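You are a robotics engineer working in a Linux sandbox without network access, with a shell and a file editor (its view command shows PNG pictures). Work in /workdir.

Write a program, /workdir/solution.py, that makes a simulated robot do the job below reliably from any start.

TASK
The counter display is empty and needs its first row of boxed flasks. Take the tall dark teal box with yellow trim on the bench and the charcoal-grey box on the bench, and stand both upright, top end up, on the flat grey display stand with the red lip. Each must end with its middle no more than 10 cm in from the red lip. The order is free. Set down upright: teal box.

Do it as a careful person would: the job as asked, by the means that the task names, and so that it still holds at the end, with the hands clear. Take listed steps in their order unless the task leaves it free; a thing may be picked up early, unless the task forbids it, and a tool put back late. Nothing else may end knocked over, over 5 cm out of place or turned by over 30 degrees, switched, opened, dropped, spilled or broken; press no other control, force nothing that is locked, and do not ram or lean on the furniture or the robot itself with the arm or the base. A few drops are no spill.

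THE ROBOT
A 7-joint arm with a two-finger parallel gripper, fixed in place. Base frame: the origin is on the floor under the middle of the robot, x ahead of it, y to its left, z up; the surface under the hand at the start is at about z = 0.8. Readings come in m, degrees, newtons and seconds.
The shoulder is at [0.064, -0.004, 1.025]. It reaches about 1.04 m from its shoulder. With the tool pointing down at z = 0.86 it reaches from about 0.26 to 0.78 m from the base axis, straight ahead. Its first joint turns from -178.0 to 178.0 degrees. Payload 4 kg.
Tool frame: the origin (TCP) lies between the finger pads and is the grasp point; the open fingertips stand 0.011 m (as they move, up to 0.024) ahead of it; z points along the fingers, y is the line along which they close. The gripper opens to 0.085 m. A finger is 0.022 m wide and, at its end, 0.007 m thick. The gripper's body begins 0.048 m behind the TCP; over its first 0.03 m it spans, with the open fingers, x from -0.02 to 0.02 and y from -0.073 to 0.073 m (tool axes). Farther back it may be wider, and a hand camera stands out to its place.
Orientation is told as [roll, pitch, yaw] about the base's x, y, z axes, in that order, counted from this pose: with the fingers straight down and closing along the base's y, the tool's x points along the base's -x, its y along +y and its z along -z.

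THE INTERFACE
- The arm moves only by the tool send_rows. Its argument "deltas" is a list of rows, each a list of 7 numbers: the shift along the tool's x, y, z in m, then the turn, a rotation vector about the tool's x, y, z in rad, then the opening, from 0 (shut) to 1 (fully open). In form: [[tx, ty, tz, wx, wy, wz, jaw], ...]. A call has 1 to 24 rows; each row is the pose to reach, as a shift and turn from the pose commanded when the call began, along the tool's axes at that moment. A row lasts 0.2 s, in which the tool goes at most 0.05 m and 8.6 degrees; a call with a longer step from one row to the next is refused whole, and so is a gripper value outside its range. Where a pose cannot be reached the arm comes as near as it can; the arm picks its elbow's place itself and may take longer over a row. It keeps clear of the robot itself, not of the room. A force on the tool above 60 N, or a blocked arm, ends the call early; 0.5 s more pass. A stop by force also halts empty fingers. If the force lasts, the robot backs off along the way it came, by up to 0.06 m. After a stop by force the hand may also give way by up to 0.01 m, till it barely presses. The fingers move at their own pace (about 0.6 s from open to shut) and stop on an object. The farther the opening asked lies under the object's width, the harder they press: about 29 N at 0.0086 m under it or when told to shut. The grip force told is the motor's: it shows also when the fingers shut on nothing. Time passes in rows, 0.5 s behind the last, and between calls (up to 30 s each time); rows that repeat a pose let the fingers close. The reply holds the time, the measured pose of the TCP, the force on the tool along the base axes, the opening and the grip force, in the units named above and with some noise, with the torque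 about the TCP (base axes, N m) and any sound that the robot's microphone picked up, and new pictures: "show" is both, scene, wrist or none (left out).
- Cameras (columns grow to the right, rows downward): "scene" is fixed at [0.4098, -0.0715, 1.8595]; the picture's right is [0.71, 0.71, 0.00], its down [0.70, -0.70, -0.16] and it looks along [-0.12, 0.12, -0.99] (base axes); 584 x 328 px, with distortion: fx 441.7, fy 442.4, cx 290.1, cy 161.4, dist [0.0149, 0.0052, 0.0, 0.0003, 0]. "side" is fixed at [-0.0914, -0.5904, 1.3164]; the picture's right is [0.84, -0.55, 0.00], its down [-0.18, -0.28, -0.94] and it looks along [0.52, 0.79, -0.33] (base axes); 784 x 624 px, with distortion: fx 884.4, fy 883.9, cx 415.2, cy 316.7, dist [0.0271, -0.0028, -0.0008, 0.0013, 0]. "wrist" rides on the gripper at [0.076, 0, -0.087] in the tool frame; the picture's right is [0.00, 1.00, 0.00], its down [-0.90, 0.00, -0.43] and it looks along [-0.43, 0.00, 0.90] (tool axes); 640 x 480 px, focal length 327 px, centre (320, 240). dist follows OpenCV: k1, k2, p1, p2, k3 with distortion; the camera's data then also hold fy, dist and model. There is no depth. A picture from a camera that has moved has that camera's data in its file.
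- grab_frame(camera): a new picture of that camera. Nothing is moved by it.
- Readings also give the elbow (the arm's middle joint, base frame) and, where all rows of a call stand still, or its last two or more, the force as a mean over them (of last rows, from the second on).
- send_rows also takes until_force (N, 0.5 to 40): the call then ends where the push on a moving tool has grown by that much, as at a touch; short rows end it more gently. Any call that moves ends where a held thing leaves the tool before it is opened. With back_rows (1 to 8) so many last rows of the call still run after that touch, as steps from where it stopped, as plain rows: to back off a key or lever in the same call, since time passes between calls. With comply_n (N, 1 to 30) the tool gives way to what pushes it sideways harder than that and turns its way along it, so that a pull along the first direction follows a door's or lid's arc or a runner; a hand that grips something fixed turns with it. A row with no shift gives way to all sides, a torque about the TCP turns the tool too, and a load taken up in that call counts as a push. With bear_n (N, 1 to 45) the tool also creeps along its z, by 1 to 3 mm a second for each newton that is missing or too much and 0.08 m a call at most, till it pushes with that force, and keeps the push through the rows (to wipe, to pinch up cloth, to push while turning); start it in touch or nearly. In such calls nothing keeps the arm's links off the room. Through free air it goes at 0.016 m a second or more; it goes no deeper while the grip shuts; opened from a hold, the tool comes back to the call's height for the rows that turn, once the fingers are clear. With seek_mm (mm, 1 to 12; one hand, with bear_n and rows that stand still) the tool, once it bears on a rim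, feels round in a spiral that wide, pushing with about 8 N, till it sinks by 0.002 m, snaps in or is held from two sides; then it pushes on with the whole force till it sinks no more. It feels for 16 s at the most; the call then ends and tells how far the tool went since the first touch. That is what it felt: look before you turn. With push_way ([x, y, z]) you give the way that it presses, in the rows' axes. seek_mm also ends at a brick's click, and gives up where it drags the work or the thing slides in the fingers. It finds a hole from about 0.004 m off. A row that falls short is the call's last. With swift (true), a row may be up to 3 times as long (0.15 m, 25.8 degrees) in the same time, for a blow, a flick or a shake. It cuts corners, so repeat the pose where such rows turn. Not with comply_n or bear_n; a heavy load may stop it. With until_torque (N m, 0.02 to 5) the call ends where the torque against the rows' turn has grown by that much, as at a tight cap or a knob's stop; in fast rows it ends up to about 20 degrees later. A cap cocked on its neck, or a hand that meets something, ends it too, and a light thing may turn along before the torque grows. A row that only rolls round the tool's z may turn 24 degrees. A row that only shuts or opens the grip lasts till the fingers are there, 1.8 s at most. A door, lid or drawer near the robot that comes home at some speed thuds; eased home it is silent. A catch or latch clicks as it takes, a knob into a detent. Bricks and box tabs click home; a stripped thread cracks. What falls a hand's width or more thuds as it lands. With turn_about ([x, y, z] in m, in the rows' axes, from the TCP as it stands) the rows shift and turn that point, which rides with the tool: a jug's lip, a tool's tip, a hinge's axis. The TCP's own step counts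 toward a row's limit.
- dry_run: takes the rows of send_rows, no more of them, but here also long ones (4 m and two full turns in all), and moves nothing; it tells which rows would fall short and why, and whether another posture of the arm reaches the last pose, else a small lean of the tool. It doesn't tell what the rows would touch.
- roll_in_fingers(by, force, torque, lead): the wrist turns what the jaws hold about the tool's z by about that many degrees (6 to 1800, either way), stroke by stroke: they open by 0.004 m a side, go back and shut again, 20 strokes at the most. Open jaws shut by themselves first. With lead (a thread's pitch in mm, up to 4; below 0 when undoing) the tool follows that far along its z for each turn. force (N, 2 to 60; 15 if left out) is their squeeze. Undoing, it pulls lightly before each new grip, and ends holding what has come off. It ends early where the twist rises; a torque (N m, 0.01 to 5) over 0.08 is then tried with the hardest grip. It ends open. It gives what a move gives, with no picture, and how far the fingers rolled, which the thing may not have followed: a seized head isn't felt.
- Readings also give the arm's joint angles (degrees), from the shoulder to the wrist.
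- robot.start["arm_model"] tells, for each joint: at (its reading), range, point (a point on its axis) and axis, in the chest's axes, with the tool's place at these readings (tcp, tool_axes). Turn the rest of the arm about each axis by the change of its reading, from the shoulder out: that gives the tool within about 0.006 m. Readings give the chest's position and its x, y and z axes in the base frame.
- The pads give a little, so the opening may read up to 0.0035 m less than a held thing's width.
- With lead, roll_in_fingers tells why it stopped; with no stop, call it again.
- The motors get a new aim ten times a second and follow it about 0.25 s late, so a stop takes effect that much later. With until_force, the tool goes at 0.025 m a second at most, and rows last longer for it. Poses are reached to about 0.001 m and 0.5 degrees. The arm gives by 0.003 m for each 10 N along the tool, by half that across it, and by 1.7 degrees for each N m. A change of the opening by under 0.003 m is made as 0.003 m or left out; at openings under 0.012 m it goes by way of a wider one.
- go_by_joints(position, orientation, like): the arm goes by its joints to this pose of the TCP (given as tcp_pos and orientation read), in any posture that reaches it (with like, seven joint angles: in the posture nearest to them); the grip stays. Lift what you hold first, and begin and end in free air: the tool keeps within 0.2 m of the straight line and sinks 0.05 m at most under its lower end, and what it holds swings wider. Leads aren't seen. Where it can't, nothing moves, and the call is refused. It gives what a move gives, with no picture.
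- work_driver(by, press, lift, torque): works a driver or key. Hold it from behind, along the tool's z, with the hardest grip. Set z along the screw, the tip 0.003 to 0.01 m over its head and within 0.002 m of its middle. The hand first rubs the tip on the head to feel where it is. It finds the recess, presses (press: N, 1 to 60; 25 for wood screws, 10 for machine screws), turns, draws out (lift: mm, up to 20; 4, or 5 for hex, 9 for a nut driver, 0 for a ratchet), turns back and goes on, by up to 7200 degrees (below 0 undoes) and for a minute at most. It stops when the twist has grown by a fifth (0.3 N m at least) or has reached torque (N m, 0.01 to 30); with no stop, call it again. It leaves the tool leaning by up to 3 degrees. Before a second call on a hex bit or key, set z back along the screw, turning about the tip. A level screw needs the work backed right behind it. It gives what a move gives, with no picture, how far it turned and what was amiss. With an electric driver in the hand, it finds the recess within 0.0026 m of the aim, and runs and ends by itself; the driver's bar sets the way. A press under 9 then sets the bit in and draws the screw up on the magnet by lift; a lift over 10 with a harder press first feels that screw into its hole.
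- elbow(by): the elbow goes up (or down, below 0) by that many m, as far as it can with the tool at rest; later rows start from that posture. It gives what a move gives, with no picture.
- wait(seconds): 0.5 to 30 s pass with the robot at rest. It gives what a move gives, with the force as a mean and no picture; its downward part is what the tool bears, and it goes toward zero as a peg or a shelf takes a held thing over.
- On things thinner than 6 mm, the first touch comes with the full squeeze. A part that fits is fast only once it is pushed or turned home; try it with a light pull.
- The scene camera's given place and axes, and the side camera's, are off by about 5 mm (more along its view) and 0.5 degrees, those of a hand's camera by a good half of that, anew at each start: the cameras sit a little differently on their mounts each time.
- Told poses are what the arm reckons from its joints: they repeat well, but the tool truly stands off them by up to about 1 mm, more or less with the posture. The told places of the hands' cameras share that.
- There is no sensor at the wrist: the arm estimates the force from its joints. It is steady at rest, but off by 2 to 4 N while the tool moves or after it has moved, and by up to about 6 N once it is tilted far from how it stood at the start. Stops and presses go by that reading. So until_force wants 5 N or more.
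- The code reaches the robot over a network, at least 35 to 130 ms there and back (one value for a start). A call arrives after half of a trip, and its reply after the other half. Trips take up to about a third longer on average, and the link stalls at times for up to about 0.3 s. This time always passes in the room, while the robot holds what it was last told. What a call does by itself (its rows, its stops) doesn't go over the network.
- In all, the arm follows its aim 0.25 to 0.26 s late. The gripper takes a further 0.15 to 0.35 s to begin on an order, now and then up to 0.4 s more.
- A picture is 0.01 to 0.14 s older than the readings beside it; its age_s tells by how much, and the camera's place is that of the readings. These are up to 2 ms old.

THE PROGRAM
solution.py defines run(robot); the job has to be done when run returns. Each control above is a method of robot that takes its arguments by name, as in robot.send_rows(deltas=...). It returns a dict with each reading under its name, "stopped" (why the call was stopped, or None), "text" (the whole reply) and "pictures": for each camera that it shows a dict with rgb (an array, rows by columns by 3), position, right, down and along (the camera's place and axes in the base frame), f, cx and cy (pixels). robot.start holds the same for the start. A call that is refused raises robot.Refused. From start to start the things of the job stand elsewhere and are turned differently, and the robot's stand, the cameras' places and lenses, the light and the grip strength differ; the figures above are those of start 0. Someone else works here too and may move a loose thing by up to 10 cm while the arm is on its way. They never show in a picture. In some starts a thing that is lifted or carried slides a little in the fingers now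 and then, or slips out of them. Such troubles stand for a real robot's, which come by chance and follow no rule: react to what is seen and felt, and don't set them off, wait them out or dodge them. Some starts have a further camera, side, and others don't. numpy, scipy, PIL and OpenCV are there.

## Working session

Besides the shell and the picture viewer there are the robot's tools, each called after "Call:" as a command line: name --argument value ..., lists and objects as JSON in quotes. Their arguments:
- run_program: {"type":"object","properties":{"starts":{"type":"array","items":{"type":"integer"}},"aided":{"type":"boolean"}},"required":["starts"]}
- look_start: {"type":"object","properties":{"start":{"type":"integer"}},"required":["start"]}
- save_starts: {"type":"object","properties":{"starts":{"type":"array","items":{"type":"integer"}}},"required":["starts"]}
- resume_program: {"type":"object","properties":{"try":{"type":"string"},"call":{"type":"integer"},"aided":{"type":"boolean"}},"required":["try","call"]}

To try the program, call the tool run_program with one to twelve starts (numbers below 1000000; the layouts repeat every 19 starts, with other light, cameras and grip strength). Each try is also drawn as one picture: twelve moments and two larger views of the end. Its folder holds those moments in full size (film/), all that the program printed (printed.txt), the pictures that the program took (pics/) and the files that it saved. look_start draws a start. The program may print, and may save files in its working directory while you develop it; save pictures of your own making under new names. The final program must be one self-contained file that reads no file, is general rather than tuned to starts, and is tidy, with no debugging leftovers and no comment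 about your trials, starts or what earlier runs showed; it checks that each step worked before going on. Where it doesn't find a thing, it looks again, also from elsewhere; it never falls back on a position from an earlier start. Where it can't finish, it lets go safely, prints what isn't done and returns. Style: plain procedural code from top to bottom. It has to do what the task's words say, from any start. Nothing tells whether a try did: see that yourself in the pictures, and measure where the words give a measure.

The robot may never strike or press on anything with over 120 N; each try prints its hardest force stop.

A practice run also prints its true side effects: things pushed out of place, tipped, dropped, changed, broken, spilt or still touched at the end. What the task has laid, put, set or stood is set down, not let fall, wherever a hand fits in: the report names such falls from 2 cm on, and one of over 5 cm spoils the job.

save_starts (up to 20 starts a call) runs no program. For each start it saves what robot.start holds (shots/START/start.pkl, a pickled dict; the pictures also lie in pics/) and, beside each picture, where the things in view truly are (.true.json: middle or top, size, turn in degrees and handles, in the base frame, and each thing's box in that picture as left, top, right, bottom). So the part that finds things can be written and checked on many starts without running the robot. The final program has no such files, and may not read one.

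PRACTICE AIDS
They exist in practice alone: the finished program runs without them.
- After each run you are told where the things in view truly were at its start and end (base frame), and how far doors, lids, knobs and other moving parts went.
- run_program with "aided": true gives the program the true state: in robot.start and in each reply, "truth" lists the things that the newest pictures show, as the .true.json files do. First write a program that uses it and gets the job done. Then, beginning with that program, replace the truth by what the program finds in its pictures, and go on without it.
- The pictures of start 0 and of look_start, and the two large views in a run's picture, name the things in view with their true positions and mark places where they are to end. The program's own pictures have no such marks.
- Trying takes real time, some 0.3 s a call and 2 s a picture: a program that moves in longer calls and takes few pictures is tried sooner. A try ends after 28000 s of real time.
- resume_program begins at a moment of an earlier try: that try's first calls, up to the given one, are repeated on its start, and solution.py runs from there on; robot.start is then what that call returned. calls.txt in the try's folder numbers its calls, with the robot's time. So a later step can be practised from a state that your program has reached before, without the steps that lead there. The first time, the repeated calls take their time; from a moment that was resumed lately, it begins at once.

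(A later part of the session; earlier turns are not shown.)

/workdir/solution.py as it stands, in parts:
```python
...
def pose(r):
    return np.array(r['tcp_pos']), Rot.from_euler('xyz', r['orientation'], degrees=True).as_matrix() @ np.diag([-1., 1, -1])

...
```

Call:
run_program --starts '[1,5,6,9,10,13,14,15,16,17,18]' --aided true

```text
start 1: the program ran to its end; ended at 57 s after 29 calls; force stops 0; side effects: none; picture: runs/004_start1/film.png
truly, at the start (base frame, m): flask box middle [0.48, 0.25, 0.953], turned -90.0 degrees; front of the counter display stand top [0.633, 0.15, 0.821], turned 0.0 degrees; sipper box middle [0.335, -0.108, 0.93], turned -177.0 degrees; kitchen scale tare button middle [0.594, -0.25, 0.819], slid to -0.0 (shut 0.0, open 0.002); toothbrush pack middle [0.6, -0.429, 0.807], turned 0.0 degrees; kitchen scale middle [0.68, -0.195, 0.809], turned -90.0 degrees
truly, at the end (base frame, m): flask box middle [0.657, 0.241, 0.975], turned -90.0 degrees; front of the counter display stand top [0.633, 0.15, 0.821], turned 0.0 degrees; sipper box middle [0.649, 0.06, 0.952], turned 180.0 degrees; middle front flask box lid middle [0.653, 0.241, 1.128], turned to -0.0 degrees (shut 0.0, open 170.0); flask cap middle [0.765, 0.425, 1.069], turned -90.0 degrees; bottle cap middle [0.95, 0.1, 1.075], turned -90.0 degrees
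truly, parts that move: kitchen scale tare button slides from 0 (shut) to 2 (open) mm: -0 at the start, -0 to -0 on the way, -0 at the end; middle front flask box lid turns from 0 (shut) to 170 (open) degrees: -0 at the start, -0 to -0 on the way, -0 at the end

start 5: the program ran to its end; ended at 89 s after 54 calls; force stops 0; side effects: box tipped; flask tipped; picture: runs/004_start5/film.png
truly, at the start (base frame, m): flask box middle [0.48, 0.2, 0.953], turned -90.0 degrees; front of the counter display stand top [0.633, 0.1, 0.821], turned 0.0 degrees; sipper box middle [0.37, -0.176, 0.93], turned 170.0 degrees; middle front flask box lid middle [0.476, 0.2, 1.106], turned to -0.0 degrees (shut 0.0, open 170.0); flask cap middle [0.765, 0.375, 1.069], turned -90.0 degrees; steel flask middle [0.765, 0.375, 0.939], turned -90.0 degrees; counter display stand middle [0.72, 0.1, 0.836], turned -90.0 degrees
truly, at the end (base frame, m): flask box middle [0.478, 0.185, 0.86], turned -90.0 degrees; front of the counter display stand top [0.633, 0.1, 0.821], turned 0.0 degrees; sipper box middle [0.647, 0.01, 0.952], turned 180.0 degrees; flask cap middle [0.765, 0.375, 1.069], turned -90.0 degrees
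truly, parts that move: middle front flask box lid turns from 0 (shut) to 170 (open) degrees: -0 at the start, -0 to 0.3 on the way, 0.1 at the end; kitchen scale tare button slides from 0 (shut) to 2 (open) mm: -0 at the start, -0 to -0 on the way, -0 at the end

start 6: the program ran to its end; ended at 77 s after 53 calls; force stops 0; side effects: none; picture: runs/004_start6/film.png
truly, at the start (base frame, m): flask box middle [0.43, 0.25, 0.953], turned -90.0 degrees; front of the counter display stand top [0.583, 0.15, 0.821], turned 0.0 degrees; sipper box middle [0.395, 0.017, 0.93], turned -26.0 degrees; middle front flask box lid middle [0.426, 0.25, 1.106], turned to -0.0 degrees (shut 0.0, open 170.0); flask cap middle [0.715, 0.425, 1.069], turned -90.0 degrees
truly, at the end (base frame, m): flask box middle [0.606, 0.241, 0.975], turned -90.0 degrees; front of the counter display stand top [0.583, 0.15, 0.821], turned 0.0 degrees; sipper box middle [0.598, 0.059, 0.952], turned 0.0 degrees; middle front flask box lid middle [0.602, 0.241, 1.128], turned to -0.0 degrees (shut 0.0, open 170.0); flask cap middle [0.715, 0.425, 1.069], turned -90.0 degrees; bottle cap middle [0.9, 0.1, 1.075], turned -90.0 degrees; bottle cap middle [0.9, 0.23, 1.04], turned -90.0 degrees
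truly, parts that move: middle front flask box lid turns from 0 (shut) to 170 (open) degrees: -0 at the start, -0 to 0.1 on the way, -0 at the end; kitchen scale tare button slides from 0 (shut) to 2 (open) mm: -0 at the start, -0 to -0 on the way, -0 at the end

start 9: the program ran to its end; ended at 78 s after 51 calls; force stops 0; side effects: none; picture: runs/004_start9/film.png
truly, at the start (base frame, m): flask box middle [0.53, 0.15, 0.953], turned -90.0 degrees; front of the counter display stand top [0.683, 0.05, 0.821], turned 0.0 degrees; sipper box middle [0.534, -0.082, 0.93], turned 81.0 degrees; middle front flask box lid middle [0.526, 0.15, 1.106], turned to -0.0 degrees (shut 0.0, open 170.0); flask cap middle [0.815, 0.325, 1.069], turned -90.0 degrees
truly, at the end (base frame, m): flask box middle [0.702, 0.14, 0.975], turned -90.0 degrees; front of the counter display stand top [0.683, 0.05, 0.821], turned 0.0 degrees; sipper box middle [0.697, -0.039, 0.952], turned 90.0 degrees; middle front flask box lid middle [0.698, 0.14, 1.128], turned to -0.0 degrees (shut 0.0, open 170.0); flask cap middle [0.815, 0.325, 1.069], turned -90.0 degrees
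truly, parts that move: middle front flask box lid turns from 0 (shut) to 170 (open) degrees: -0 at the start, -0 to -0 on the way, -0 at the end; kitchen scale tare button slides from 0 (shut) to 2 (open) mm: -0 at the start, -0 to -0 on the way, -0 at the end

start 10: the program ran to its end; ended at 52 s after 29 calls; force stops 0; side effects: none; picture: runs/004_start10/film.png
truly, at the start (base frame, m): flask box middle [0.48, 0.25, 0.953], turned -90.0 degrees; front of the counter display stand top [0.633, 0.15, 0.821], turned 0.0 degrees; sipper box middle [0.374, 0.235, 0.93], turned -173.0 degrees; middle front flask box lid middle [0.476, 0.25, 1.106], turned to -0.0 degrees (shut 0.0, open 170.0)
truly, at the end (base frame, m): flask box middle [0.655, 0.24, 0.975], turned -90.0 degrees; front of the counter display stand top [0.633, 0.15, 0.821], turned 0.0 degrees; sipper box middle [0.648, 0.059, 0.952], turned 180.0 degrees; middle front flask box lid middle [0.651, 0.24, 1.128], turned to -0.0 degrees (shut 0.0, open 170.0); flask cap middle [0.765, 0.425, 1.069], turned -90.0 degrees; bottle cap middle [0.95, 0.1, 1.075], turned -90.0 degrees
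truly, parts that move: middle front flask box lid turns from 0 (shut) to 170 (open) degrees: -0 at the start, -0 to -0 on the way, -0 at the end; print key slides from 0 (shut) to 2 (open) mm: -0 at the start, -0 to -0 on the way, -0 at the end; kitchen scale tare button slides from 0 (shut) to 2 (open) mm: -0 at the start, -0 to -0 on the way, -0 at the end

start 13: the program ran to its end; ended at 57 s after 29 calls; force stops 0; side effects: none; picture: runs/004_start13/film.png
truly, at the start (base frame, m): flask box middle [0.53, 0.15, 0.953], turned -90.0 degrees; front of the counter display stand top [0.683, 0.05, 0.821], turned 0.0 degrees; sipper box middle [0.397, 0.152, 0.93], turned -163.0 degrees; middle front flask box lid middle [0.526, 0.15, 1.106], turned to -0.0 degrees (shut 0.0, open 170.0)
truly, at the end (base frame, m): flask box middle [0.706, 0.138, 0.975], turned -90.0 degrees; front of the counter display stand top [0.683, 0.05, 0.821], turned 0.0 degrees; sipper box middle [0.695, -0.04, 0.952], turned 180.0 degrees; middle front flask box lid middle [0.702, 0.138, 1.128], turned to -0.0 degrees (shut 0.0, open 170.0); flask cap middle [0.815, 0.325, 1.069], turned -90.0 degrees
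truly, parts that move: middle front flask box lid turns from 0 (shut) to 170 (open) degrees: -0 at the start, -0 to -0 on the way, -0 at the end; print key slides from 0 (shut) to 2 (open) mm: -0 at the start, -0 to -0 on the way, -0 at the end; kitchen scale tare button slides from 0 (shut) to 2 (open) mm: -0 at the start, -0 to -0 on the way, -0 at the end

start 14: the program ran to its end; ended at 53 s after 29 calls; force stops 0; side effects: none; picture: runs/004_start14/film.png
truly, at the start (base frame, m): flask box middle [0.48, 0.2, 0.953], turned -90.0 degrees; front of the counter display stand top [0.633, 0.1, 0.821], turned 0.0 degrees; sipper box middle [0.385, -0.014, 0.93], turned -7.0 degrees; middle front flask box lid middle [0.476, 0.2, 1.106], turned to -0.0 degrees (shut 0.0, open 170.0); counter display stand middle [0.72, 0.1, 0.836], turned -90.0 degrees
truly, at the end (base frame, m): flask box middle [0.656, 0.191, 0.975], turned -90.0 degrees; front of the counter display stand top [0.633, 0.1, 0.821], turned 0.0 degrees; sipper box middle [0.648, 0.012, 0.952], turned 0.0 degrees; middle front flask box lid middle [0.652, 0.191, 1.128], turned to -0.0 degrees (shut 0.0, open 170.0); flask cap middle [0.765, 0.375, 1.069], turned -90.0 degrees; bottle cap middle [0.95, 0.05, 1.075], turned -90.0 degrees
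truly, parts that move: middle front flask box lid turns from 0 (shut) to 170 (open) degrees: -0 at the start, -0 to -0 on the way, -0 at the end; print key slides from 0 (shut) to 2 (open) mm: -0 at the start, -0 to -0 on the way, -0 at the end; kitchen scale tare button slides from 0 (shut) to 2 (open) mm: -0 at the start, -0 to -0 on the way, -0 at the end

start 15: the program ran to its end; ended at 55 s after 29 calls; force stops 0; side effects: none; picture: runs/004_start15/film.png
truly, at the start (base frame, m): flask box middle [0.53, 0.2, 0.953], turned -90.0 degrees; front of the counter display stand top [0.683, 0.1, 0.821], turned 0.0 degrees; sipper box middle [0.518, -0.222, 0.93], turned -9.0 degrees
truly, at the end (base frame, m): flask box middle [0.704, 0.189, 0.975], turned -90.0 degrees; front of the counter display stand top [0.683, 0.1, 0.821], turned 0.0 degrees; sipper box middle [0.698, 0.01, 0.952], turned 0.0 degrees; middle front flask box lid middle [0.7, 0.189, 1.128], turned to -0.0 degrees (shut 0.0, open 170.0); flask cap middle [0.815, 0.375, 1.069], turned -90.0 degrees
truly, parts that move: middle front flask box lid turns from 0 (shut) to 170 (open) degrees: -0 at the start, -0 to -0 on the way, -0 at the end; print key slides from 0 (shut) to 2 (open) mm: -0 at the start, -0 to -0 on the way, -0 at the end; kitchen scale tare button slides from 0 (shut) to 2 (open) mm: -0 at the start, -0 to -0 on the way, -0 at the end

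start 16: the program ran to its end; ended at 80 s after 52 calls; force stops 0; side effects: none; picture: runs/004_start16/film.png
truly, at the start (base frame, m): flask box middle [0.48, 0.15, 0.953], turned -90.0 degrees; front of the counter display stand top [0.633, 0.05, 0.821], turned 0.0 degrees; sipper box middle [0.49, -0.043, 0.93], turned -51.0 degrees; middle front flask box lid middle [0.476, 0.15, 1.106], turned to -0.0 degrees (shut 0.0, open 170.0); flask cap middle [0.765, 0.325, 1.069], turned -90.0 degrees
truly, at the end (base frame, m): flask box middle [0.658, 0.142, 0.975], turned -90.0 degrees; front of the counter display stand top [0.633, 0.05, 0.821], turned 0.0 degrees; sipper box middle [0.66, -0.04, 0.952], turned -90.0 degrees; middle front flask box lid middle [0.654, 0.142, 1.128], turned to -0.0 degrees (shut 0.0, open 170.0); flask cap middle [0.765, 0.325, 1.069], turned -90.0 degrees
truly, parts that move: middle front flask box lid turns from 0 (shut) to 170 (open) degrees: -0 at the start, -0 to -0 on the way, -0 at the end; print key slides from 0 (shut) to 2 (open) mm: -0 at the start, -0 to -0 on the way, -0 at the end; kitchen scale tare button slides from 0 (shut) to 2 (open) mm: -0 at the start, -0 to -0 on the way, -0 at the end

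start 17: the program ran to its end; ended at 53 s after 29 calls; force stops 0; side effects: none; picture: runs/004_start17/film.png
truly, at the start (base frame, m): flask box middle [0.43, 0.2, 0.953], turned -90.0 degrees; front of the counter display stand top [0.583, 0.1, 0.821], turned 0.0 degrees; sipper box middle [0.328, -0.092, 0.93], turned -15.0 degrees; middle front flask box lid middle [0.426, 0.2, 1.106], turned to -0.0 degrees (shut 0.0, open 170.0)
truly, at the end (base frame, m): flask box middle [0.606, 0.19, 0.975], turned -90.0 degrees; front of the counter display stand top [0.583, 0.1, 0.821], turned 0.0 degrees; sipper box middle [0.597, 0.008, 0.952], turned 0.0 degrees; middle front flask box lid middle [0.602, 0.19, 1.128], turned to -0.0 degrees (shut 0.0, open 170.0); flask cap middle [0.715, 0.375, 1.069], turned -90.0 degrees; bottle cap middle [0.9, 0.05, 1.075], turned -90.0 degrees; bottle cap middle [0.9, 0.18, 1.04], turned -90.0 degrees
truly, parts that move: middle front flask box lid turns from 0 (shut) to 170 (open) degrees: -0 at the start, -0 to -0 on the way, -0 at the end; print key slides from 0 (shut) to 2 (open) mm: -0 at the start, -0 to -0 on the way, -0 at the end; kitchen scale tare button slides from 0 (shut) to 2 (open) mm: -0 at the start, -0 to -0 on the way, -0 at the end

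start 18: the program ran to its end; ended at 52 s after 29 calls; force stops 0; side effects: none; picture: runs/004_start18/film.png
truly, at the start (base frame, m): flask box middle [0.48, 0.2, 0.953], turned -90.0 degrees; front of the counter display stand top [0.633, 0.1, 0.821], turned 0.0 degrees; sipper box middle [0.367, 0.052, 0.93], turned 151.0 degrees; middle front flask box lid middle [0.476, 0.2, 1.106], turned to -0.0 degrees (shut 0.0, open 170.0)
truly, at the end (base frame, m): flask box middle [0.656, 0.19, 0.975], turned -90.0 degrees; front of the counter display stand top [0.633, 0.1, 0.821], turned 0.0 degrees; sipper box middle [0.648, 0.011, 0.952], turned 179.0 degrees; middle front flask box lid middle [0.652, 0.19, 1.128], turned to -0.0 degrees (shut 0.0, open 170.0); flask cap middle [0.765, 0.375, 1.069], turned -90.0 degrees
truly, parts that move: middle front flask box lid turns from 0 (shut) to 170 (open) degrees: -0 at the start, -0 to -0 on the way, -0 at the end; kitchen scale tare button slides from 0 (shut) to 2 (open) mm: -0 at the start, -0 to -0 on the way, -0 at the end
```

```bash
cd /workdir; cat > sh.py <<'E'
import sys,re
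for l in open(sys.argv[1]+'/out.txt'):
    if re.match('(start|up|joints|survey|over|near|down|open|end)',l): continue
    l=re.sub(r"err \[.*?\] \[.*?\] ","",l); l=re.sub(r"\[[ \-\d]+\] \[","[",l); l=re.sub(r"'mean force.*?\]'","",l); l=re.sub(r"; the commanded pose.*?(got|one)","",l); l=l.replace('the force on the tool changed by as much as was asked','force')
    print(l.rstrip())
E
for s in 5 6 9 16; do echo == $s; python3 sh.py runs/004_start$s | grep -v '^grip.*\] *$' ; done
```

```text
== 5
lift 22.0 [0.4859, 0.2003, 1.0957] F [1.7, -1.7, -6.5] gap 0.0788 28.0 [] [([0.482, 0.2, 0.964], -90.0, 1), ([0.37, -0.176, 0.93], 170.0, 0)]
carry 23.2 [0.5286, 0.19, 1.0952] F [-0.9, 0.1, -6.7] gap 0.0788 27.2 [] [([0.525, 0.19, 0.963], -90.0, 1), ([0.37, -0.176, 0.93], 170.0, 0)]
rise 25.4 [0.5283, 0.1899, 1.1268] F [0.9, 0.0, -5.4] gap 0.0788 18.8 [] [([0.525, 0.19, 0.991], -90.0, 1), ([0.37, -0.176, 0.93], 170.0, 0)]
cross 27.1 [0.6546, 0.1899, 1.1266] F [0.0, 0.2, -5.4] gap 0.0793 19.4 [] [([0.655, 0.19, 0.985], -90.0, 2), ([0.37, -0.176, 0.93], 170.0, 0)]
lost 28.7 [0.6553, 0.1901, 1.1281] F [0.5, 0.7, -4.7] gap 0.0793 19.1 [] [([0.656, 0.19, 0.986], -90.0, 2), ([0.37, -0.176, 0.93], 170.0, 0)]
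lost 29.5 [0.6553, 0.1901, 1.1279] F [0.5, 0.6, -4.7] gap 0.0793 19.2 [] [([0.656, 0.19, 0.986], -90.0, 2), ([0.37, -0.176, 0.93], 170.0, 0)]
lower 31.1 [0.6553, 0.1899, 1.1182] F [1.2, -0.4, -2.6] gap 0.0793 19.4 ["stopped in row 5: force"]
away 33.2 [0.6547, 0.1902, 1.1697] F [0.2, -0.9, -1.6] gap 0.0853 0.0 [] [([0.662, 0.189, 0.975], -90.0, 0), ([0.37, -0.176, 0.93], 170.0, 0)]
lift 41.6 [0.6673, 0.1882, 1.119] F [-1.1, -2.0, -1.5] gap 0.0793 22.1 [] [([0.664, 0.188, 0.975], -90.0, 0), ([0.37, -0.176, 0.93], 170.0, 0)]
lost 42.4 [0.6676, 0.1887, 1.1193] F [-1.9, -2.4, 0.6] gap 0.0793 26.1 [] [([0.664, 0.188, 0.975], -90.0, 0), ([0.37, -0.176, 0.93], 170.0, 0)]
lost 43.2 [0.6676, 0.1887, 1.1193] F [-1.8, -2.4, 0.6] gap 0.0793 26.7 [] [([0.664, 0.188, 0.975], -90.0, 0), ([0.37, -0.176, 0.93], 170.0, 0)]
lower 44.4 [0.6674, 0.1886, 1.1193] F [-0.1, -1.7, -1.1] gap 0.0793 26.0 ["stopped in row 3: force"]
away 46.5 [0.668, 0.1896, 1.1697] F [0.1, 0.7, -0.9] gap 0.0853 0.1 [] [([0.664, 0.188, 0.975], -90.0, 0), ([0.37, -0.176, 0.93], 170.0, 0)]
lift 54.6 [0.6706, 0.1886, 1.117] F [-0.7, -0.8, -6.7] gap 0.0788 28.0 [] [([0.667, 0.188, 0.985], -90.0, 1), ([0.37, -0.176, 0.93], 170.0, 0)]
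carry 56.8 [0.5278, 0.1906, 1.1039] F [0.2, -1.5, 7.8] gap 0.0788 27.4 [] [([0.571, 0.19, 0.979], -90.0, 22), ([0.37, -0.176, 0.93], 170.0, 0)]
rise 57.8 [0.5283, 0.1903, 1.1269] F [1.0, -0.6, -6.5] gap 0.0788 27.0 [] [([0.569, 0.19, 1.001], -90.0, 20), ([0.37, -0.176, 0.93], 170.0, 0)]
cross 60.0 [0.6557, 0.1906, 1.1266] F [-0.5, -0.7, -5.3] gap 0.0788 19.1 [] [([0.69, 0.191, 0.996], -90.0, 18), ([0.37, -0.176, 0.93], 170.0, 0)]
lower 62.0 [0.6548, 0.191, 1.111] F [0.8, -0.2, -2.6] gap 0.0788 19.1 ["stopped in row 7: force"]
away 64.4 [0.6549, 0.1899, 1.1691] F [0.1, -1.3, -2.3] gap 0.0853 0.2 ['heard: thud'] [([0.483, 0.186, 0.861], -90.0, 98), ([0.37, -0.176, 0.93], 170.0, 0)]
lift 75.5 [0.3769, -0.1775, 1.0505] F [0.0, -0.1, -5.1] gap 0.072 16.9 [] [([0.48, 0.185, 0.86], -90.0, 98), ([0.37, -0.176, 0.942], 170.0, 0)]
carry 79.6 [0.5278, 0.0091, 1.0504] F [0.6, -1.2, -3.2] gap 0.072 16.4 [] [([0.48, 0.185, 0.86], -90.0, 98), ([0.521, 0.009, 0.942], -180.0, 0)]
rise 80.7 [0.5284, 0.0089, 1.0823] F [0.3, -1.5, -3.6] gap 0.072 16.6 [] [([0.479, 0.185, 0.86], -90.0, 98), ([0.521, 0.009, 0.974], -180.0, 0)]
cross 82.3 [0.6555, 0.0095, 1.0819] F [-1.1, 0.3, -3.5] gap 0.072 16.5 [] [([0.479, 0.185, 0.86], -90.0, 98), ([0.649, 0.01, 0.974], -180.0, 0)]
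lower 84.5 [0.6552, 0.0094, 1.0606] F [0.1, 0.0, -1.7] gap 0.072 16.8 ["stopped in row 8: force"]
away 87.4 [0.6553, 0.0097, 1.1692] F [0.1, -0.3, -2.5] gap 0.0853 0.0 [] [([0.478, 0.185, 0.86], -90.0, 98), ([0.647, 0.01, 0.952], 180.0, 0)]
== 6
lift 19.1 [0.4363, 0.25, 1.0947] F [-0.3, 1.6, -3.8] gap 0.0788 24.5 [] [([0.434, 0.251, 0.963], -90.0, 1), ([0.395, 0.017, 0.93], -26.0, 0)]
carry 20.2 [0.4782, 0.2412, 1.0969] F [-1.7, 1.7, 2.7] gap 0.0794 24.9 [] [([0.467, 0.244, 0.954], -91.0, 1), ([0.395, 0.017, 0.93], -26.0, 0)]
lost 21.0 [0.4778, 0.2404, 1.0971] F [-1.3, 2.1, 2.6] gap 0.0794 24.2 [] [([0.467, 0.244, 0.954], -91.0, 1), ([0.395, 0.017, 0.93], -26.0, 0)]
lost 21.8 [0.4778, 0.2403, 1.0971] F [-1.3, 2.1, 2.6] gap 0.0794 24.2 [] [([0.467, 0.244, 0.954], -91.0, 1), ([0.395, 0.017, 0.93], -26.0, 0)]
lower 23.0 [0.4774, 0.2408, 1.0971] F [-0.9, 1.4, -1.3] gap 0.0794 23.9 ["stopped in row 3: force"]
away 25.5 [0.4787, 0.2397, 1.1698] F [0.7, 1.3, 0.4] gap 0.0851 0.0 [] [([0.465, 0.246, 0.953], -91.0, 0), ([0.395, 0.017, 0.93], -26.0, 0)]
lift 33.5 [0.4713, 0.2448, 1.0939] F [-0.4, 1.2, -4.7] gap 0.0791 25.1 [] [([0.467, 0.245, 0.962], -91.0, 1), ([0.395, 0.017, 0.93], -26.0, 0)]
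carry 34.3 [0.4789, 0.2388, 1.0961] F [0.1, 0.6, -0.6] gap 0.0794 0.2 [] [([0.479, 0.239, 0.953], -90.0, 0), ([0.395, 0.017, 0.93], -26.0, 0)]
lost 35.1 [0.4787, 0.2388, 1.0966] F [-0.5, 0.6, 1.9] gap 0.0791 23.9 [] [([0.479, 0.239, 0.953], -90.0, 0), ([0.395, 0.017, 0.93], -26.0, 0)]
lost 35.9 [0.4787, 0.2388, 1.0966] F [-0.4, 0.6, 2.0] gap 0.0791 24.2 [] [([0.479, 0.239, 0.953], -90.0, 0), ([0.395, 0.017, 0.93], -26.0, 0)]
lower 37.0 [0.4787, 0.2388, 1.0966] F [-0.2, 1.1, -2.1] gap 0.0791 23.6 ["stopped in row 3: force"]
away 39.6 [0.4783, 0.2409, 1.1699] F [-0.1, 0.3, 0.4] gap 0.0851 0.1 [] [([0.479, 0.239, 0.953], -90.0, 0), ([0.395, 0.017, 0.93], -26.0, 0)]
lift 47.8 [0.4848, 0.2397, 1.0938] F [0.2, 0.6, -2.4] gap 0.0791 25.0 [] [([0.482, 0.24, 0.962], -90.0, 1), ([0.395, 0.017, 0.93], -26.0, 0)]
carry 48.6 [0.4781, 0.2402, 1.0938] F [0.4, 0.5, -2.1] gap 0.0791 24.8 [] [([0.476, 0.241, 0.962], -90.0, 1), ([0.395, 0.017, 0.93], -26.0, 0)]
rise 49.5 [0.4779, 0.2408, 1.1261] F [1.1, 0.2, -3.1] gap 0.0788 25.0 [] [([0.475, 0.241, 0.994], -90.0, 1), ([0.395, 0.017, 0.93], -26.0, 0)]
cross 51.2 [0.6048, 0.2407, 1.1254] F [-1.0, 1.1, -3.5] gap 0.0788 24.2 [] [([0.603, 0.241, 0.994], -90.0, 1), ([0.395, 0.017, 0.93], -26.0, 0)]
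lower 53.3 [0.605, 0.2402, 1.1075] F [0.5, 0.2, -1.9] gap 0.0788 23.3 ["stopped in row 8: force"]
away 55.6 [0.6047, 0.2402, 1.1695] F [-0.4, 0.7, 0.8] gap 0.0851 0.0 [] [([0.606, 0.241, 0.975], -90.0, 0), ([0.395, 0.017, 0.93], -26.0, 0)]
lift 66.1 [0.4008, 0.0141, 1.0505] F [-0.2, 1.3, -2.2] gap 0.0724 17.4 [] [([0.606, 0.241, 0.975], -90.0, 0), ([0.395, 0.017, 0.942], -26.0, 1)]
carry 67.7 [0.478, 0.0597, 1.0507] F [-1.3, -1.0, -2.1] gap 0.0724 18.2 [] [([0.606, 0.241, 0.975], -90.0, 0), ([0.471, 0.06, 0.942], 0.0, 1)]
rise 68.6 [0.4779, 0.0597, 1.0829] F [-0.6, 1.2, -1.4] gap 0.0724 18.1 [] [([0.606, 0.241, 0.975], -90.0, 0), ([0.471, 0.059, 0.974], 0.0, 1)]
cross 70.3 [0.6055, 0.0598, 1.0826] F [-1.7, 0.9, -0.3] gap 0.0724 17.5 [] [([0.606, 0.241, 0.975], -90.0, 0), ([0.599, 0.06, 0.974], 0.0, 1)]
lower 72.5 [0.6051, 0.0599, 1.0607] F [-0.5, 0.2, 2.4] gap 0.0724 17.9 ["stopped in row 8: force"]
away 75.4 [0.6044, 0.0598, 1.17] F [-0.9, 0.9, 1.1] gap 0.0851 0.1 [] [([0.606, 0.241, 0.975], -90.0, 0), ([0.598, 0.059, 0.952], 0.0, 0)]
== 9
lift 19.3 [0.5362, 0.1499, 1.0952] F [0.4, 0.0, -1.6] gap 0.0796 0.1 [] [([0.535, 0.15, 0.953], -90.0, 0), ([0.534, -0.082, 0.93], 81.0, 0)]
lost 20.6 [0.5362, 0.1499, 1.0953] F [0.1, 0.3, -3.5] gap 0.0792 18.1 [] [([0.535, 0.15, 0.953], -90.0, 0), ([0.534, -0.082, 0.93], 81.0, 0)]
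lost 21.4 [0.5363, 0.1499, 1.0953] F [0.1, 0.5, -3.7] gap 0.0792 17.9 [] [([0.535, 0.15, 0.953], -90.0, 0), ([0.534, -0.082, 0.93], 81.0, 0)]
lower 22.6 [0.5365, 0.1499, 1.0953] F [0.8, 0.5, -3.9] gap 0.0792 18.8 ["stopped in row 3: force"]
away 25.1 [0.5355, 0.1501, 1.1695] F [0.9, 0.6, -2.2] gap 0.0853 0.0 [] [([0.535, 0.15, 0.953], -90.0, 0), ([0.534, -0.082, 0.93], 81.0, 0)]
lift 32.7 [0.5402, 0.1498, 1.0926] F [0.7, -1.5, -5.7] gap 0.0792 12.3 [] [([0.536, 0.15, 0.96], -90.0, 0), ([0.534, -0.082, 0.93], 81.0, 0)]
carry 33.7 [0.5781, 0.1398, 1.0939] F [-0.4, 0.3, -5.2] gap 0.0789 20.1 [] [([0.574, 0.14, 0.961], -90.0, 0), ([0.534, -0.082, 0.93], 81.0, 0)]
rise 34.7 [0.5777, 0.1404, 1.1256] F [-0.6, -0.9, -5.5] gap 0.0789 20.1 [] [([0.574, 0.141, 0.993], -90.0, 0), ([0.534, -0.082, 0.93], 81.0, 0)]
cross 36.3 [0.7049, 0.1407, 1.1259] F [0.6, -1.3, -4.2] gap 0.0789 20.1 [] [([0.702, 0.141, 0.993], -90.0, 0), ([0.534, -0.082, 0.93], 81.0, 0)]
lower 38.4 [0.7047, 0.1405, 1.1077] F [0.8, 0.4, -1.9] gap 0.0789 20.1 ["stopped in row 7: force"]
away 40.8 [0.7045, 0.1404, 1.1694] F [1.8, 0.7, -2.0] gap 0.0853 0.0 [] [([0.702, 0.14, 0.975], -90.0, 0), ([0.534, -0.082, 0.93], 81.0, 0)]
lift 51.4 [0.5412, -0.0834, 1.0524] F [2.1, 0.3, -0.2] gap 0.0745 0.1 [] [([0.702, 0.14, 0.975], -90.0, 0), ([0.535, -0.083, 0.93], 81.0, 0)]
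lost 52.9 [0.5412, -0.0835, 1.0525] F [2.1, -0.3, 2.4] gap 0.0731 20.5 [] [([0.702, 0.14, 0.975], -90.0, 0), ([0.535, -0.083, 0.93], 81.0, 0)]
lost 53.7 [0.5412, -0.0834, 1.0525] F [1.5, -0.3, 2.8] gap 0.0731 20.8 [] [([0.702, 0.14, 0.975], -90.0, 0), ([0.535, -0.083, 0.93], 81.0, 0)]
lower 54.8 [0.5411, -0.0832, 1.0526] F [1.2, 0.4, -2.0] gap 0.0731 20.0 ["stopped in row 3: force"]
away 57.7 [0.54, -0.083, 1.1699] F [1.5, 0.8, -1.8] gap 0.0853 0.0 [] [([0.702, 0.14, 0.975], -90.0, 0), ([0.534, -0.083, 0.93], 81.0, 0)]
lift 67.0 [0.5391, -0.0844, 1.0511] F [0.1, -0.2, -4.6] gap 0.0731 19.1 [] [([0.702, 0.14, 0.975], -90.0, 0), ([0.533, -0.083, 0.942], 81.0, 0)]
carry 68.2 [0.5777, -0.0403, 1.0503] F [0.1, -0.4, -5.7] gap 0.0731 19.1 [] [([0.702, 0.14, 0.975], -90.0, 0), ([0.571, -0.04, 0.942], 90.0, 0)]
rise 69.2 [0.5774, -0.0403, 1.0827] F [-0.9, -1.1, -6.2] gap 0.0731 19.3 [] [([0.702, 0.14, 0.975], -90.0, 0), ([0.571, -0.039, 0.974], 90.0, 0)]
cross 70.8 [0.705, -0.0409, 1.0823] F [-0.9, 0.2, -4.7] gap 0.0731 19.0 [] [([0.702, 0.14, 0.975], -90.0, 0), ([0.699, -0.04, 0.974], 90.0, 0)]
lower 73.1 [0.7044, -0.0404, 1.0611] F [1.1, -0.8, -4.1] gap 0.0731 19.2 ["stopped in row 8: force"]
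away 76.0 [0.7043, -0.0408, 1.1696] F [0.7, -2.5, -1.7] gap 0.0847 0.0 [] [([0.702, 0.14, 0.975], -90.0, 0), ([0.697, -0.039, 0.952], 90.0, 0)]
== 16
lift 20.5 [0.4859, 0.1501, 1.0941] F [0.0, -1.7, 1.3] gap 0.0791 20.3 [] [([0.48, 0.15, 0.953], -90.0, 0), ([0.49, -0.043, 0.93], -51.0, 0)]
lost 21.8 [0.4859, 0.15, 1.0943] F [0.0, -1.4, 1.0] gap 0.0791 28.2 [] [([0.48, 0.15, 0.953], -90.0, 0), ([0.49, -0.043, 0.93], -51.0, 0)]
lost 22.6 [0.4859, 0.15, 1.0943] F [-0.2, -1.4, 1.1] gap 0.0791 27.9 [] [([0.48, 0.15, 0.953], -90.0, 0), ([0.49, -0.043, 0.93], -51.0, 0)]
lower 23.7 [0.4861, 0.1501, 1.0943] F [-0.9, -1.6, 1.5] gap 0.0791 27.7 ["stopped in row 3: force"]
away 26.2 [0.4855, 0.1508, 1.1699] F [-0.1, -0.6, -0.4] gap 0.0851 0.1 [] [([0.48, 0.15, 0.953], -90.0, 0), ([0.49, -0.043, 0.93], -51.0, 0)]
lift 33.9 [0.4858, 0.1505, 1.0935] F [-0.5, -1.1, -3.7] gap 0.0791 21.0 [] [([0.484, 0.151, 0.962], -90.0, 1), ([0.49, -0.043, 0.93], -51.0, 0)]
carry 35.2 [0.5281, 0.1396, 1.0935] F [-2.0, -1.0, -1.8] gap 0.0789 27.7 [] [([0.527, 0.14, 0.962], -90.0, 1), ([0.49, -0.043, 0.93], -51.0, 0)]
rise 36.2 [0.528, 0.1403, 1.1261] F [-3.0, -1.8, -3.6] gap 0.0789 27.8 [] [([0.526, 0.141, 0.994], -90.0, 1), ([0.49, -0.043, 0.93], -51.0, 0)]
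cross 37.8 [0.6555, 0.1401, 1.1262] F [-1.8, -0.3, -3.4] gap 0.0789 27.8 [] [([0.654, 0.141, 0.994], -90.0, 2), ([0.49, -0.043, 0.93], -51.0, 0)]
lower 40.0 [0.6552, 0.1404, 1.1081] F [-1.2, -0.3, -2.4] gap 0.0789 27.6 ["stopped in row 8: force"]
away 42.5 [0.6549, 0.1404, 1.17] F [-0.5, -1.9, -0.6] gap 0.0851 0.0 [] [([0.658, 0.142, 0.975], -90.0, 0), ([0.49, -0.043, 0.93], -51.0, 0)]
lift 53.0 [0.4943, -0.0389, 1.0506] F [-1.6, -0.3, -1.2] gap 0.0729 26.0 [] [([0.658, 0.142, 0.975], -90.0, 0), ([0.491, -0.042, 0.942], -51.0, 0)]
carry 55.5 [0.5276, -0.0408, 1.0506] F [-1.3, -1.0, -2.6] gap 0.0729 25.5 [] [([0.658, 0.142, 0.975], -90.0, 0), ([0.524, -0.041, 0.939], -90.0, 1)]
rise 56.7 [0.5274, -0.0411, 1.0831] F [-2.0, 0.3, -0.5] gap 0.0633 0.0 ['stopped in row 2: the held thing left the tool'] [([0.658, 0.142, 0.975], -90.0, 0), ([0.523, -0.041, 0.93], -90.0, 0)]
lost 57.5 [0.5275, -0.0412, 1.0832] F [-2.1, 0.4, -0.4] gap 0.0665 0.0 [] [([0.658, 0.142, 0.975], -90.0, 0), ([0.524, -0.041, 0.93], -90.0, 0)]
lost 58.3 [0.5275, -0.0411, 1.0831] F [-1.8, 0.4, -0.3] gap 0.0665 0.0 [] [([0.658, 0.142, 0.975], -90.0, 0), ([0.524, -0.041, 0.93], -90.0, 0)]
away 61.0 [0.5277, -0.0413, 1.1707] F [-1.4, -0.6, -2.6] gap 0.0851 0.2 [] [([0.658, 0.142, 0.975], -90.0, 0), ([0.524, -0.041, 0.93], -90.0, 0)]
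lift 70.5 [0.5301, -0.0406, 1.0503] F [-2.0, -0.8, -2.5] gap 0.0725 25.7 [] [([0.658, 0.142, 0.975], -90.0, 0), ([0.528, -0.041, 0.937], -90.0, 3)]
carry 71.3 [0.528, -0.0402, 1.0506] F [-1.7, -1.3, -1.9] gap 0.0725 26.5 [] [([0.658, 0.142, 0.975], -90.0, 0), ([0.526, -0.04, 0.937], -90.0, 3)]
rise 72.3 [0.5283, -0.0398, 1.0831] F [-0.4, 0.4, -3.3] gap 0.0725 26.4 [] [([0.658, 0.142, 0.975], -90.0, 0), ([0.527, -0.04, 0.97], -90.0, 3)]
cross 73.9 [0.6557, -0.0397, 1.0815] F [-0.5, -1.6, -4.5] gap 0.0725 26.4 [] [([0.658, 0.142, 0.975], -90.0, 0), ([0.654, -0.04, 0.968], -90.0, 3)]
lower 75.8 [0.6557, -0.0401, 1.0669] F [-1.9, -2.1, -2.0] gap 0.0725 26.1 ["stopped in row 6: force"]
away 78.7 [0.6548, -0.0391, 1.17] F [-0.9, -1.7, -0.7] gap 0.0849 0.0 [] [([0.658, 0.142, 0.975], -90.0, 0), ([0.66, -0.04, 0.952], -90.0, 0)]
```

```bash
cd /workdir; cat > t3.py <<'E'
import pickle,glob,numpy as np,cv2
ims=[]
for f in sorted(glob.glob('runs/00[34]_*/log.pkl')):
    L=pickle.load(open(f,'rb'))
    T0={t['name']:t for t in L[0]['truth']}
    seen=set()
    for d in L:
        for t in d['truth']:
            n=t['name']; k='centre' if 'centre' in t else 'top'
            T0.setdefault(n,t)
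            if n not in seen and np.linalg.norm(np.subtract(t[k],T0[n][k]))>0.004:
                seen.add(n)
                if d['tag'] not in('lift','carry','lost'): print(f,d['tag'],n,T0[n][k],t[k])
    if '003' in f or int(f.split('start')[1].split('/')[0])>12:
        im=L[2]['pictures']['wrist']['rgb'].astype(np.float32)
        px=im[::4,::4].reshape(-1,3); l=px.sum(1); lo,hi=np.percentile(l,[55,90])
        w=np.median(px[(l>=lo)&(l<=hi)],0)
        n=np.clip(im/w*180,0,255).astype(np.uint8)[:,:,::-1]
        n=cv2.resize(n,(400,300),interpolation=cv2.INTER_AREA); cv2.putText(n,f[5:-8]+str(w.astype(int)),(5,22),0,0.6,(0,255,255),2); ims.append(n)
while len(ims)%5: ims.append(ims[0]*0)
cv2.imwrite('v/a.png',np.vstack([np.hstack(ims[i:i+5]) for i in range(0,len(ims),5)]))
E
python3 t3.py
```

```text
runs/003_start7/log.pkl grip toothbrush pack [0.55, -0.429, 0.807] [0.64, -0.425, 0.807]
runs/004_start1/log.pkl cross insulated bottle [0.95, 0.23, 0.92] [0.95, 0.1, 0.937]
runs/004_start10/log.pkl cross insulated bottle [0.95, 0.23, 0.92] [0.95, 0.1, 0.937]
runs/004_start13/log.pkl cross insulated bottle [1.0, 0.13, 0.92] [1.0, 0.0, 0.937]
runs/004_start14/log.pkl cross insulated bottle [0.95, 0.18, 0.92] [0.95, 0.05, 0.937]
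runs/004_start15/log.pkl cross insulated bottle [1.0, 0.18, 0.92] [1.0, 0.05, 0.937]
runs/004_start15/log.pkl near toothbrush pack [0.65, -0.479, 0.807] [0.74, -0.475, 0.807]
runs/004_start16/log.pkl cross insulated bottle [0.95, 0.13, 0.92] [0.95, 0.0, 0.937]
runs/004_start17/log.pkl cross insulated bottle [0.9, 0.18, 0.92] [0.9, 0.05, 0.937]
runs/004_start18/log.pkl cross insulated bottle [0.95, 0.18, 0.92] [0.95, 0.05, 0.937]
runs/004_start5/log.pkl cross insulated bottle [0.95, 0.18, 0.92] [0.95, 0.05, 0.937]
runs/004_start6/log.pkl cross insulated bottle [0.9, 0.23, 0.92] [0.9, 0.1, 0.937]
runs/004_start6/log.pkl end bottle cap [0.9, 0.1, 1.075] [0.9, 0.23, 1.04]
runs/004_start9/log.pkl cross insulated bottle [1.0, 0.13, 0.92] [1.0, 0.0, 0.937]
```

View /workdir/v/a.png

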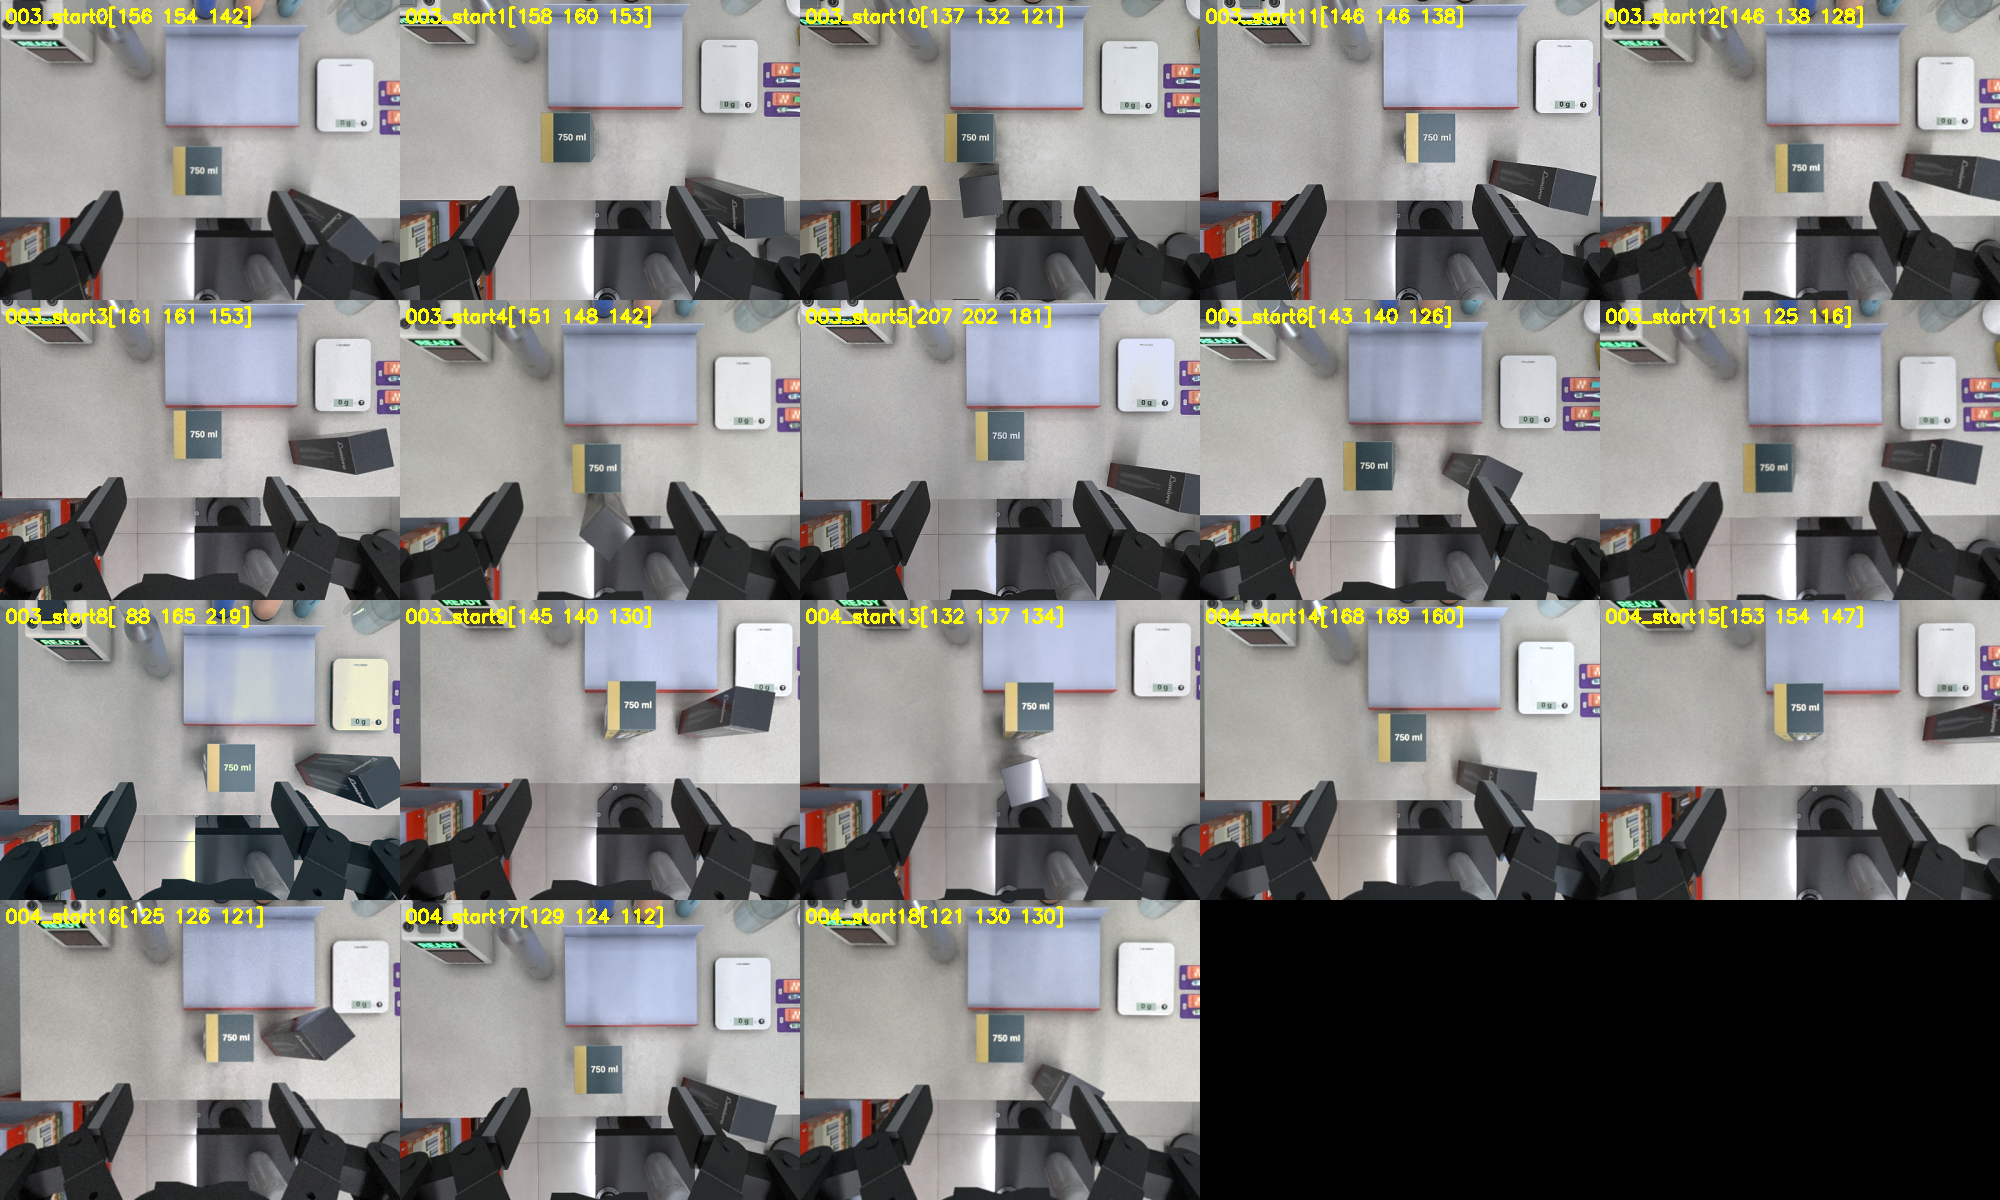

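```bash
cd /workdir; cat > t4.py <<'E'
import pickle,glob,numpy as np,cv2
ims=[]
for f in ['runs/003_start3','runs/004_start16']:
    L=pickle.load(open(f+'/log.pkl','rb'))
    im=np.mean([d['pictures']['wrist']['rgb'] for d in L if d['tag'] in('start','survey','end')],0)
    im=cv2.resize((255*(im/im.max())**0.7).astype(np.uint8)[260:,:,::-1],None,fx=3,fy=3,interpolation=cv2.INTER_CUBIC)
    for u in range(0,640,40):
        cv2.line(im,(u*3,0),(u*3,12),(0,255,255)); cv2.putText(im,str(u),(u*3,24),0,0.5,(0,255,255))
    for v in range(280,480,20):
        cv2.line(im,(950,(v-260)*3),(970,(v-260)*3),(0,255,255)); cv2.putText(im,str(v),(975,(v-260)*3),0,0.5,(0,255,255))
    ims.append(im)
cv2.imwrite('v/a.png',np.vstack(ims))
E
python3 t4.py
```

```text
(no output)
```

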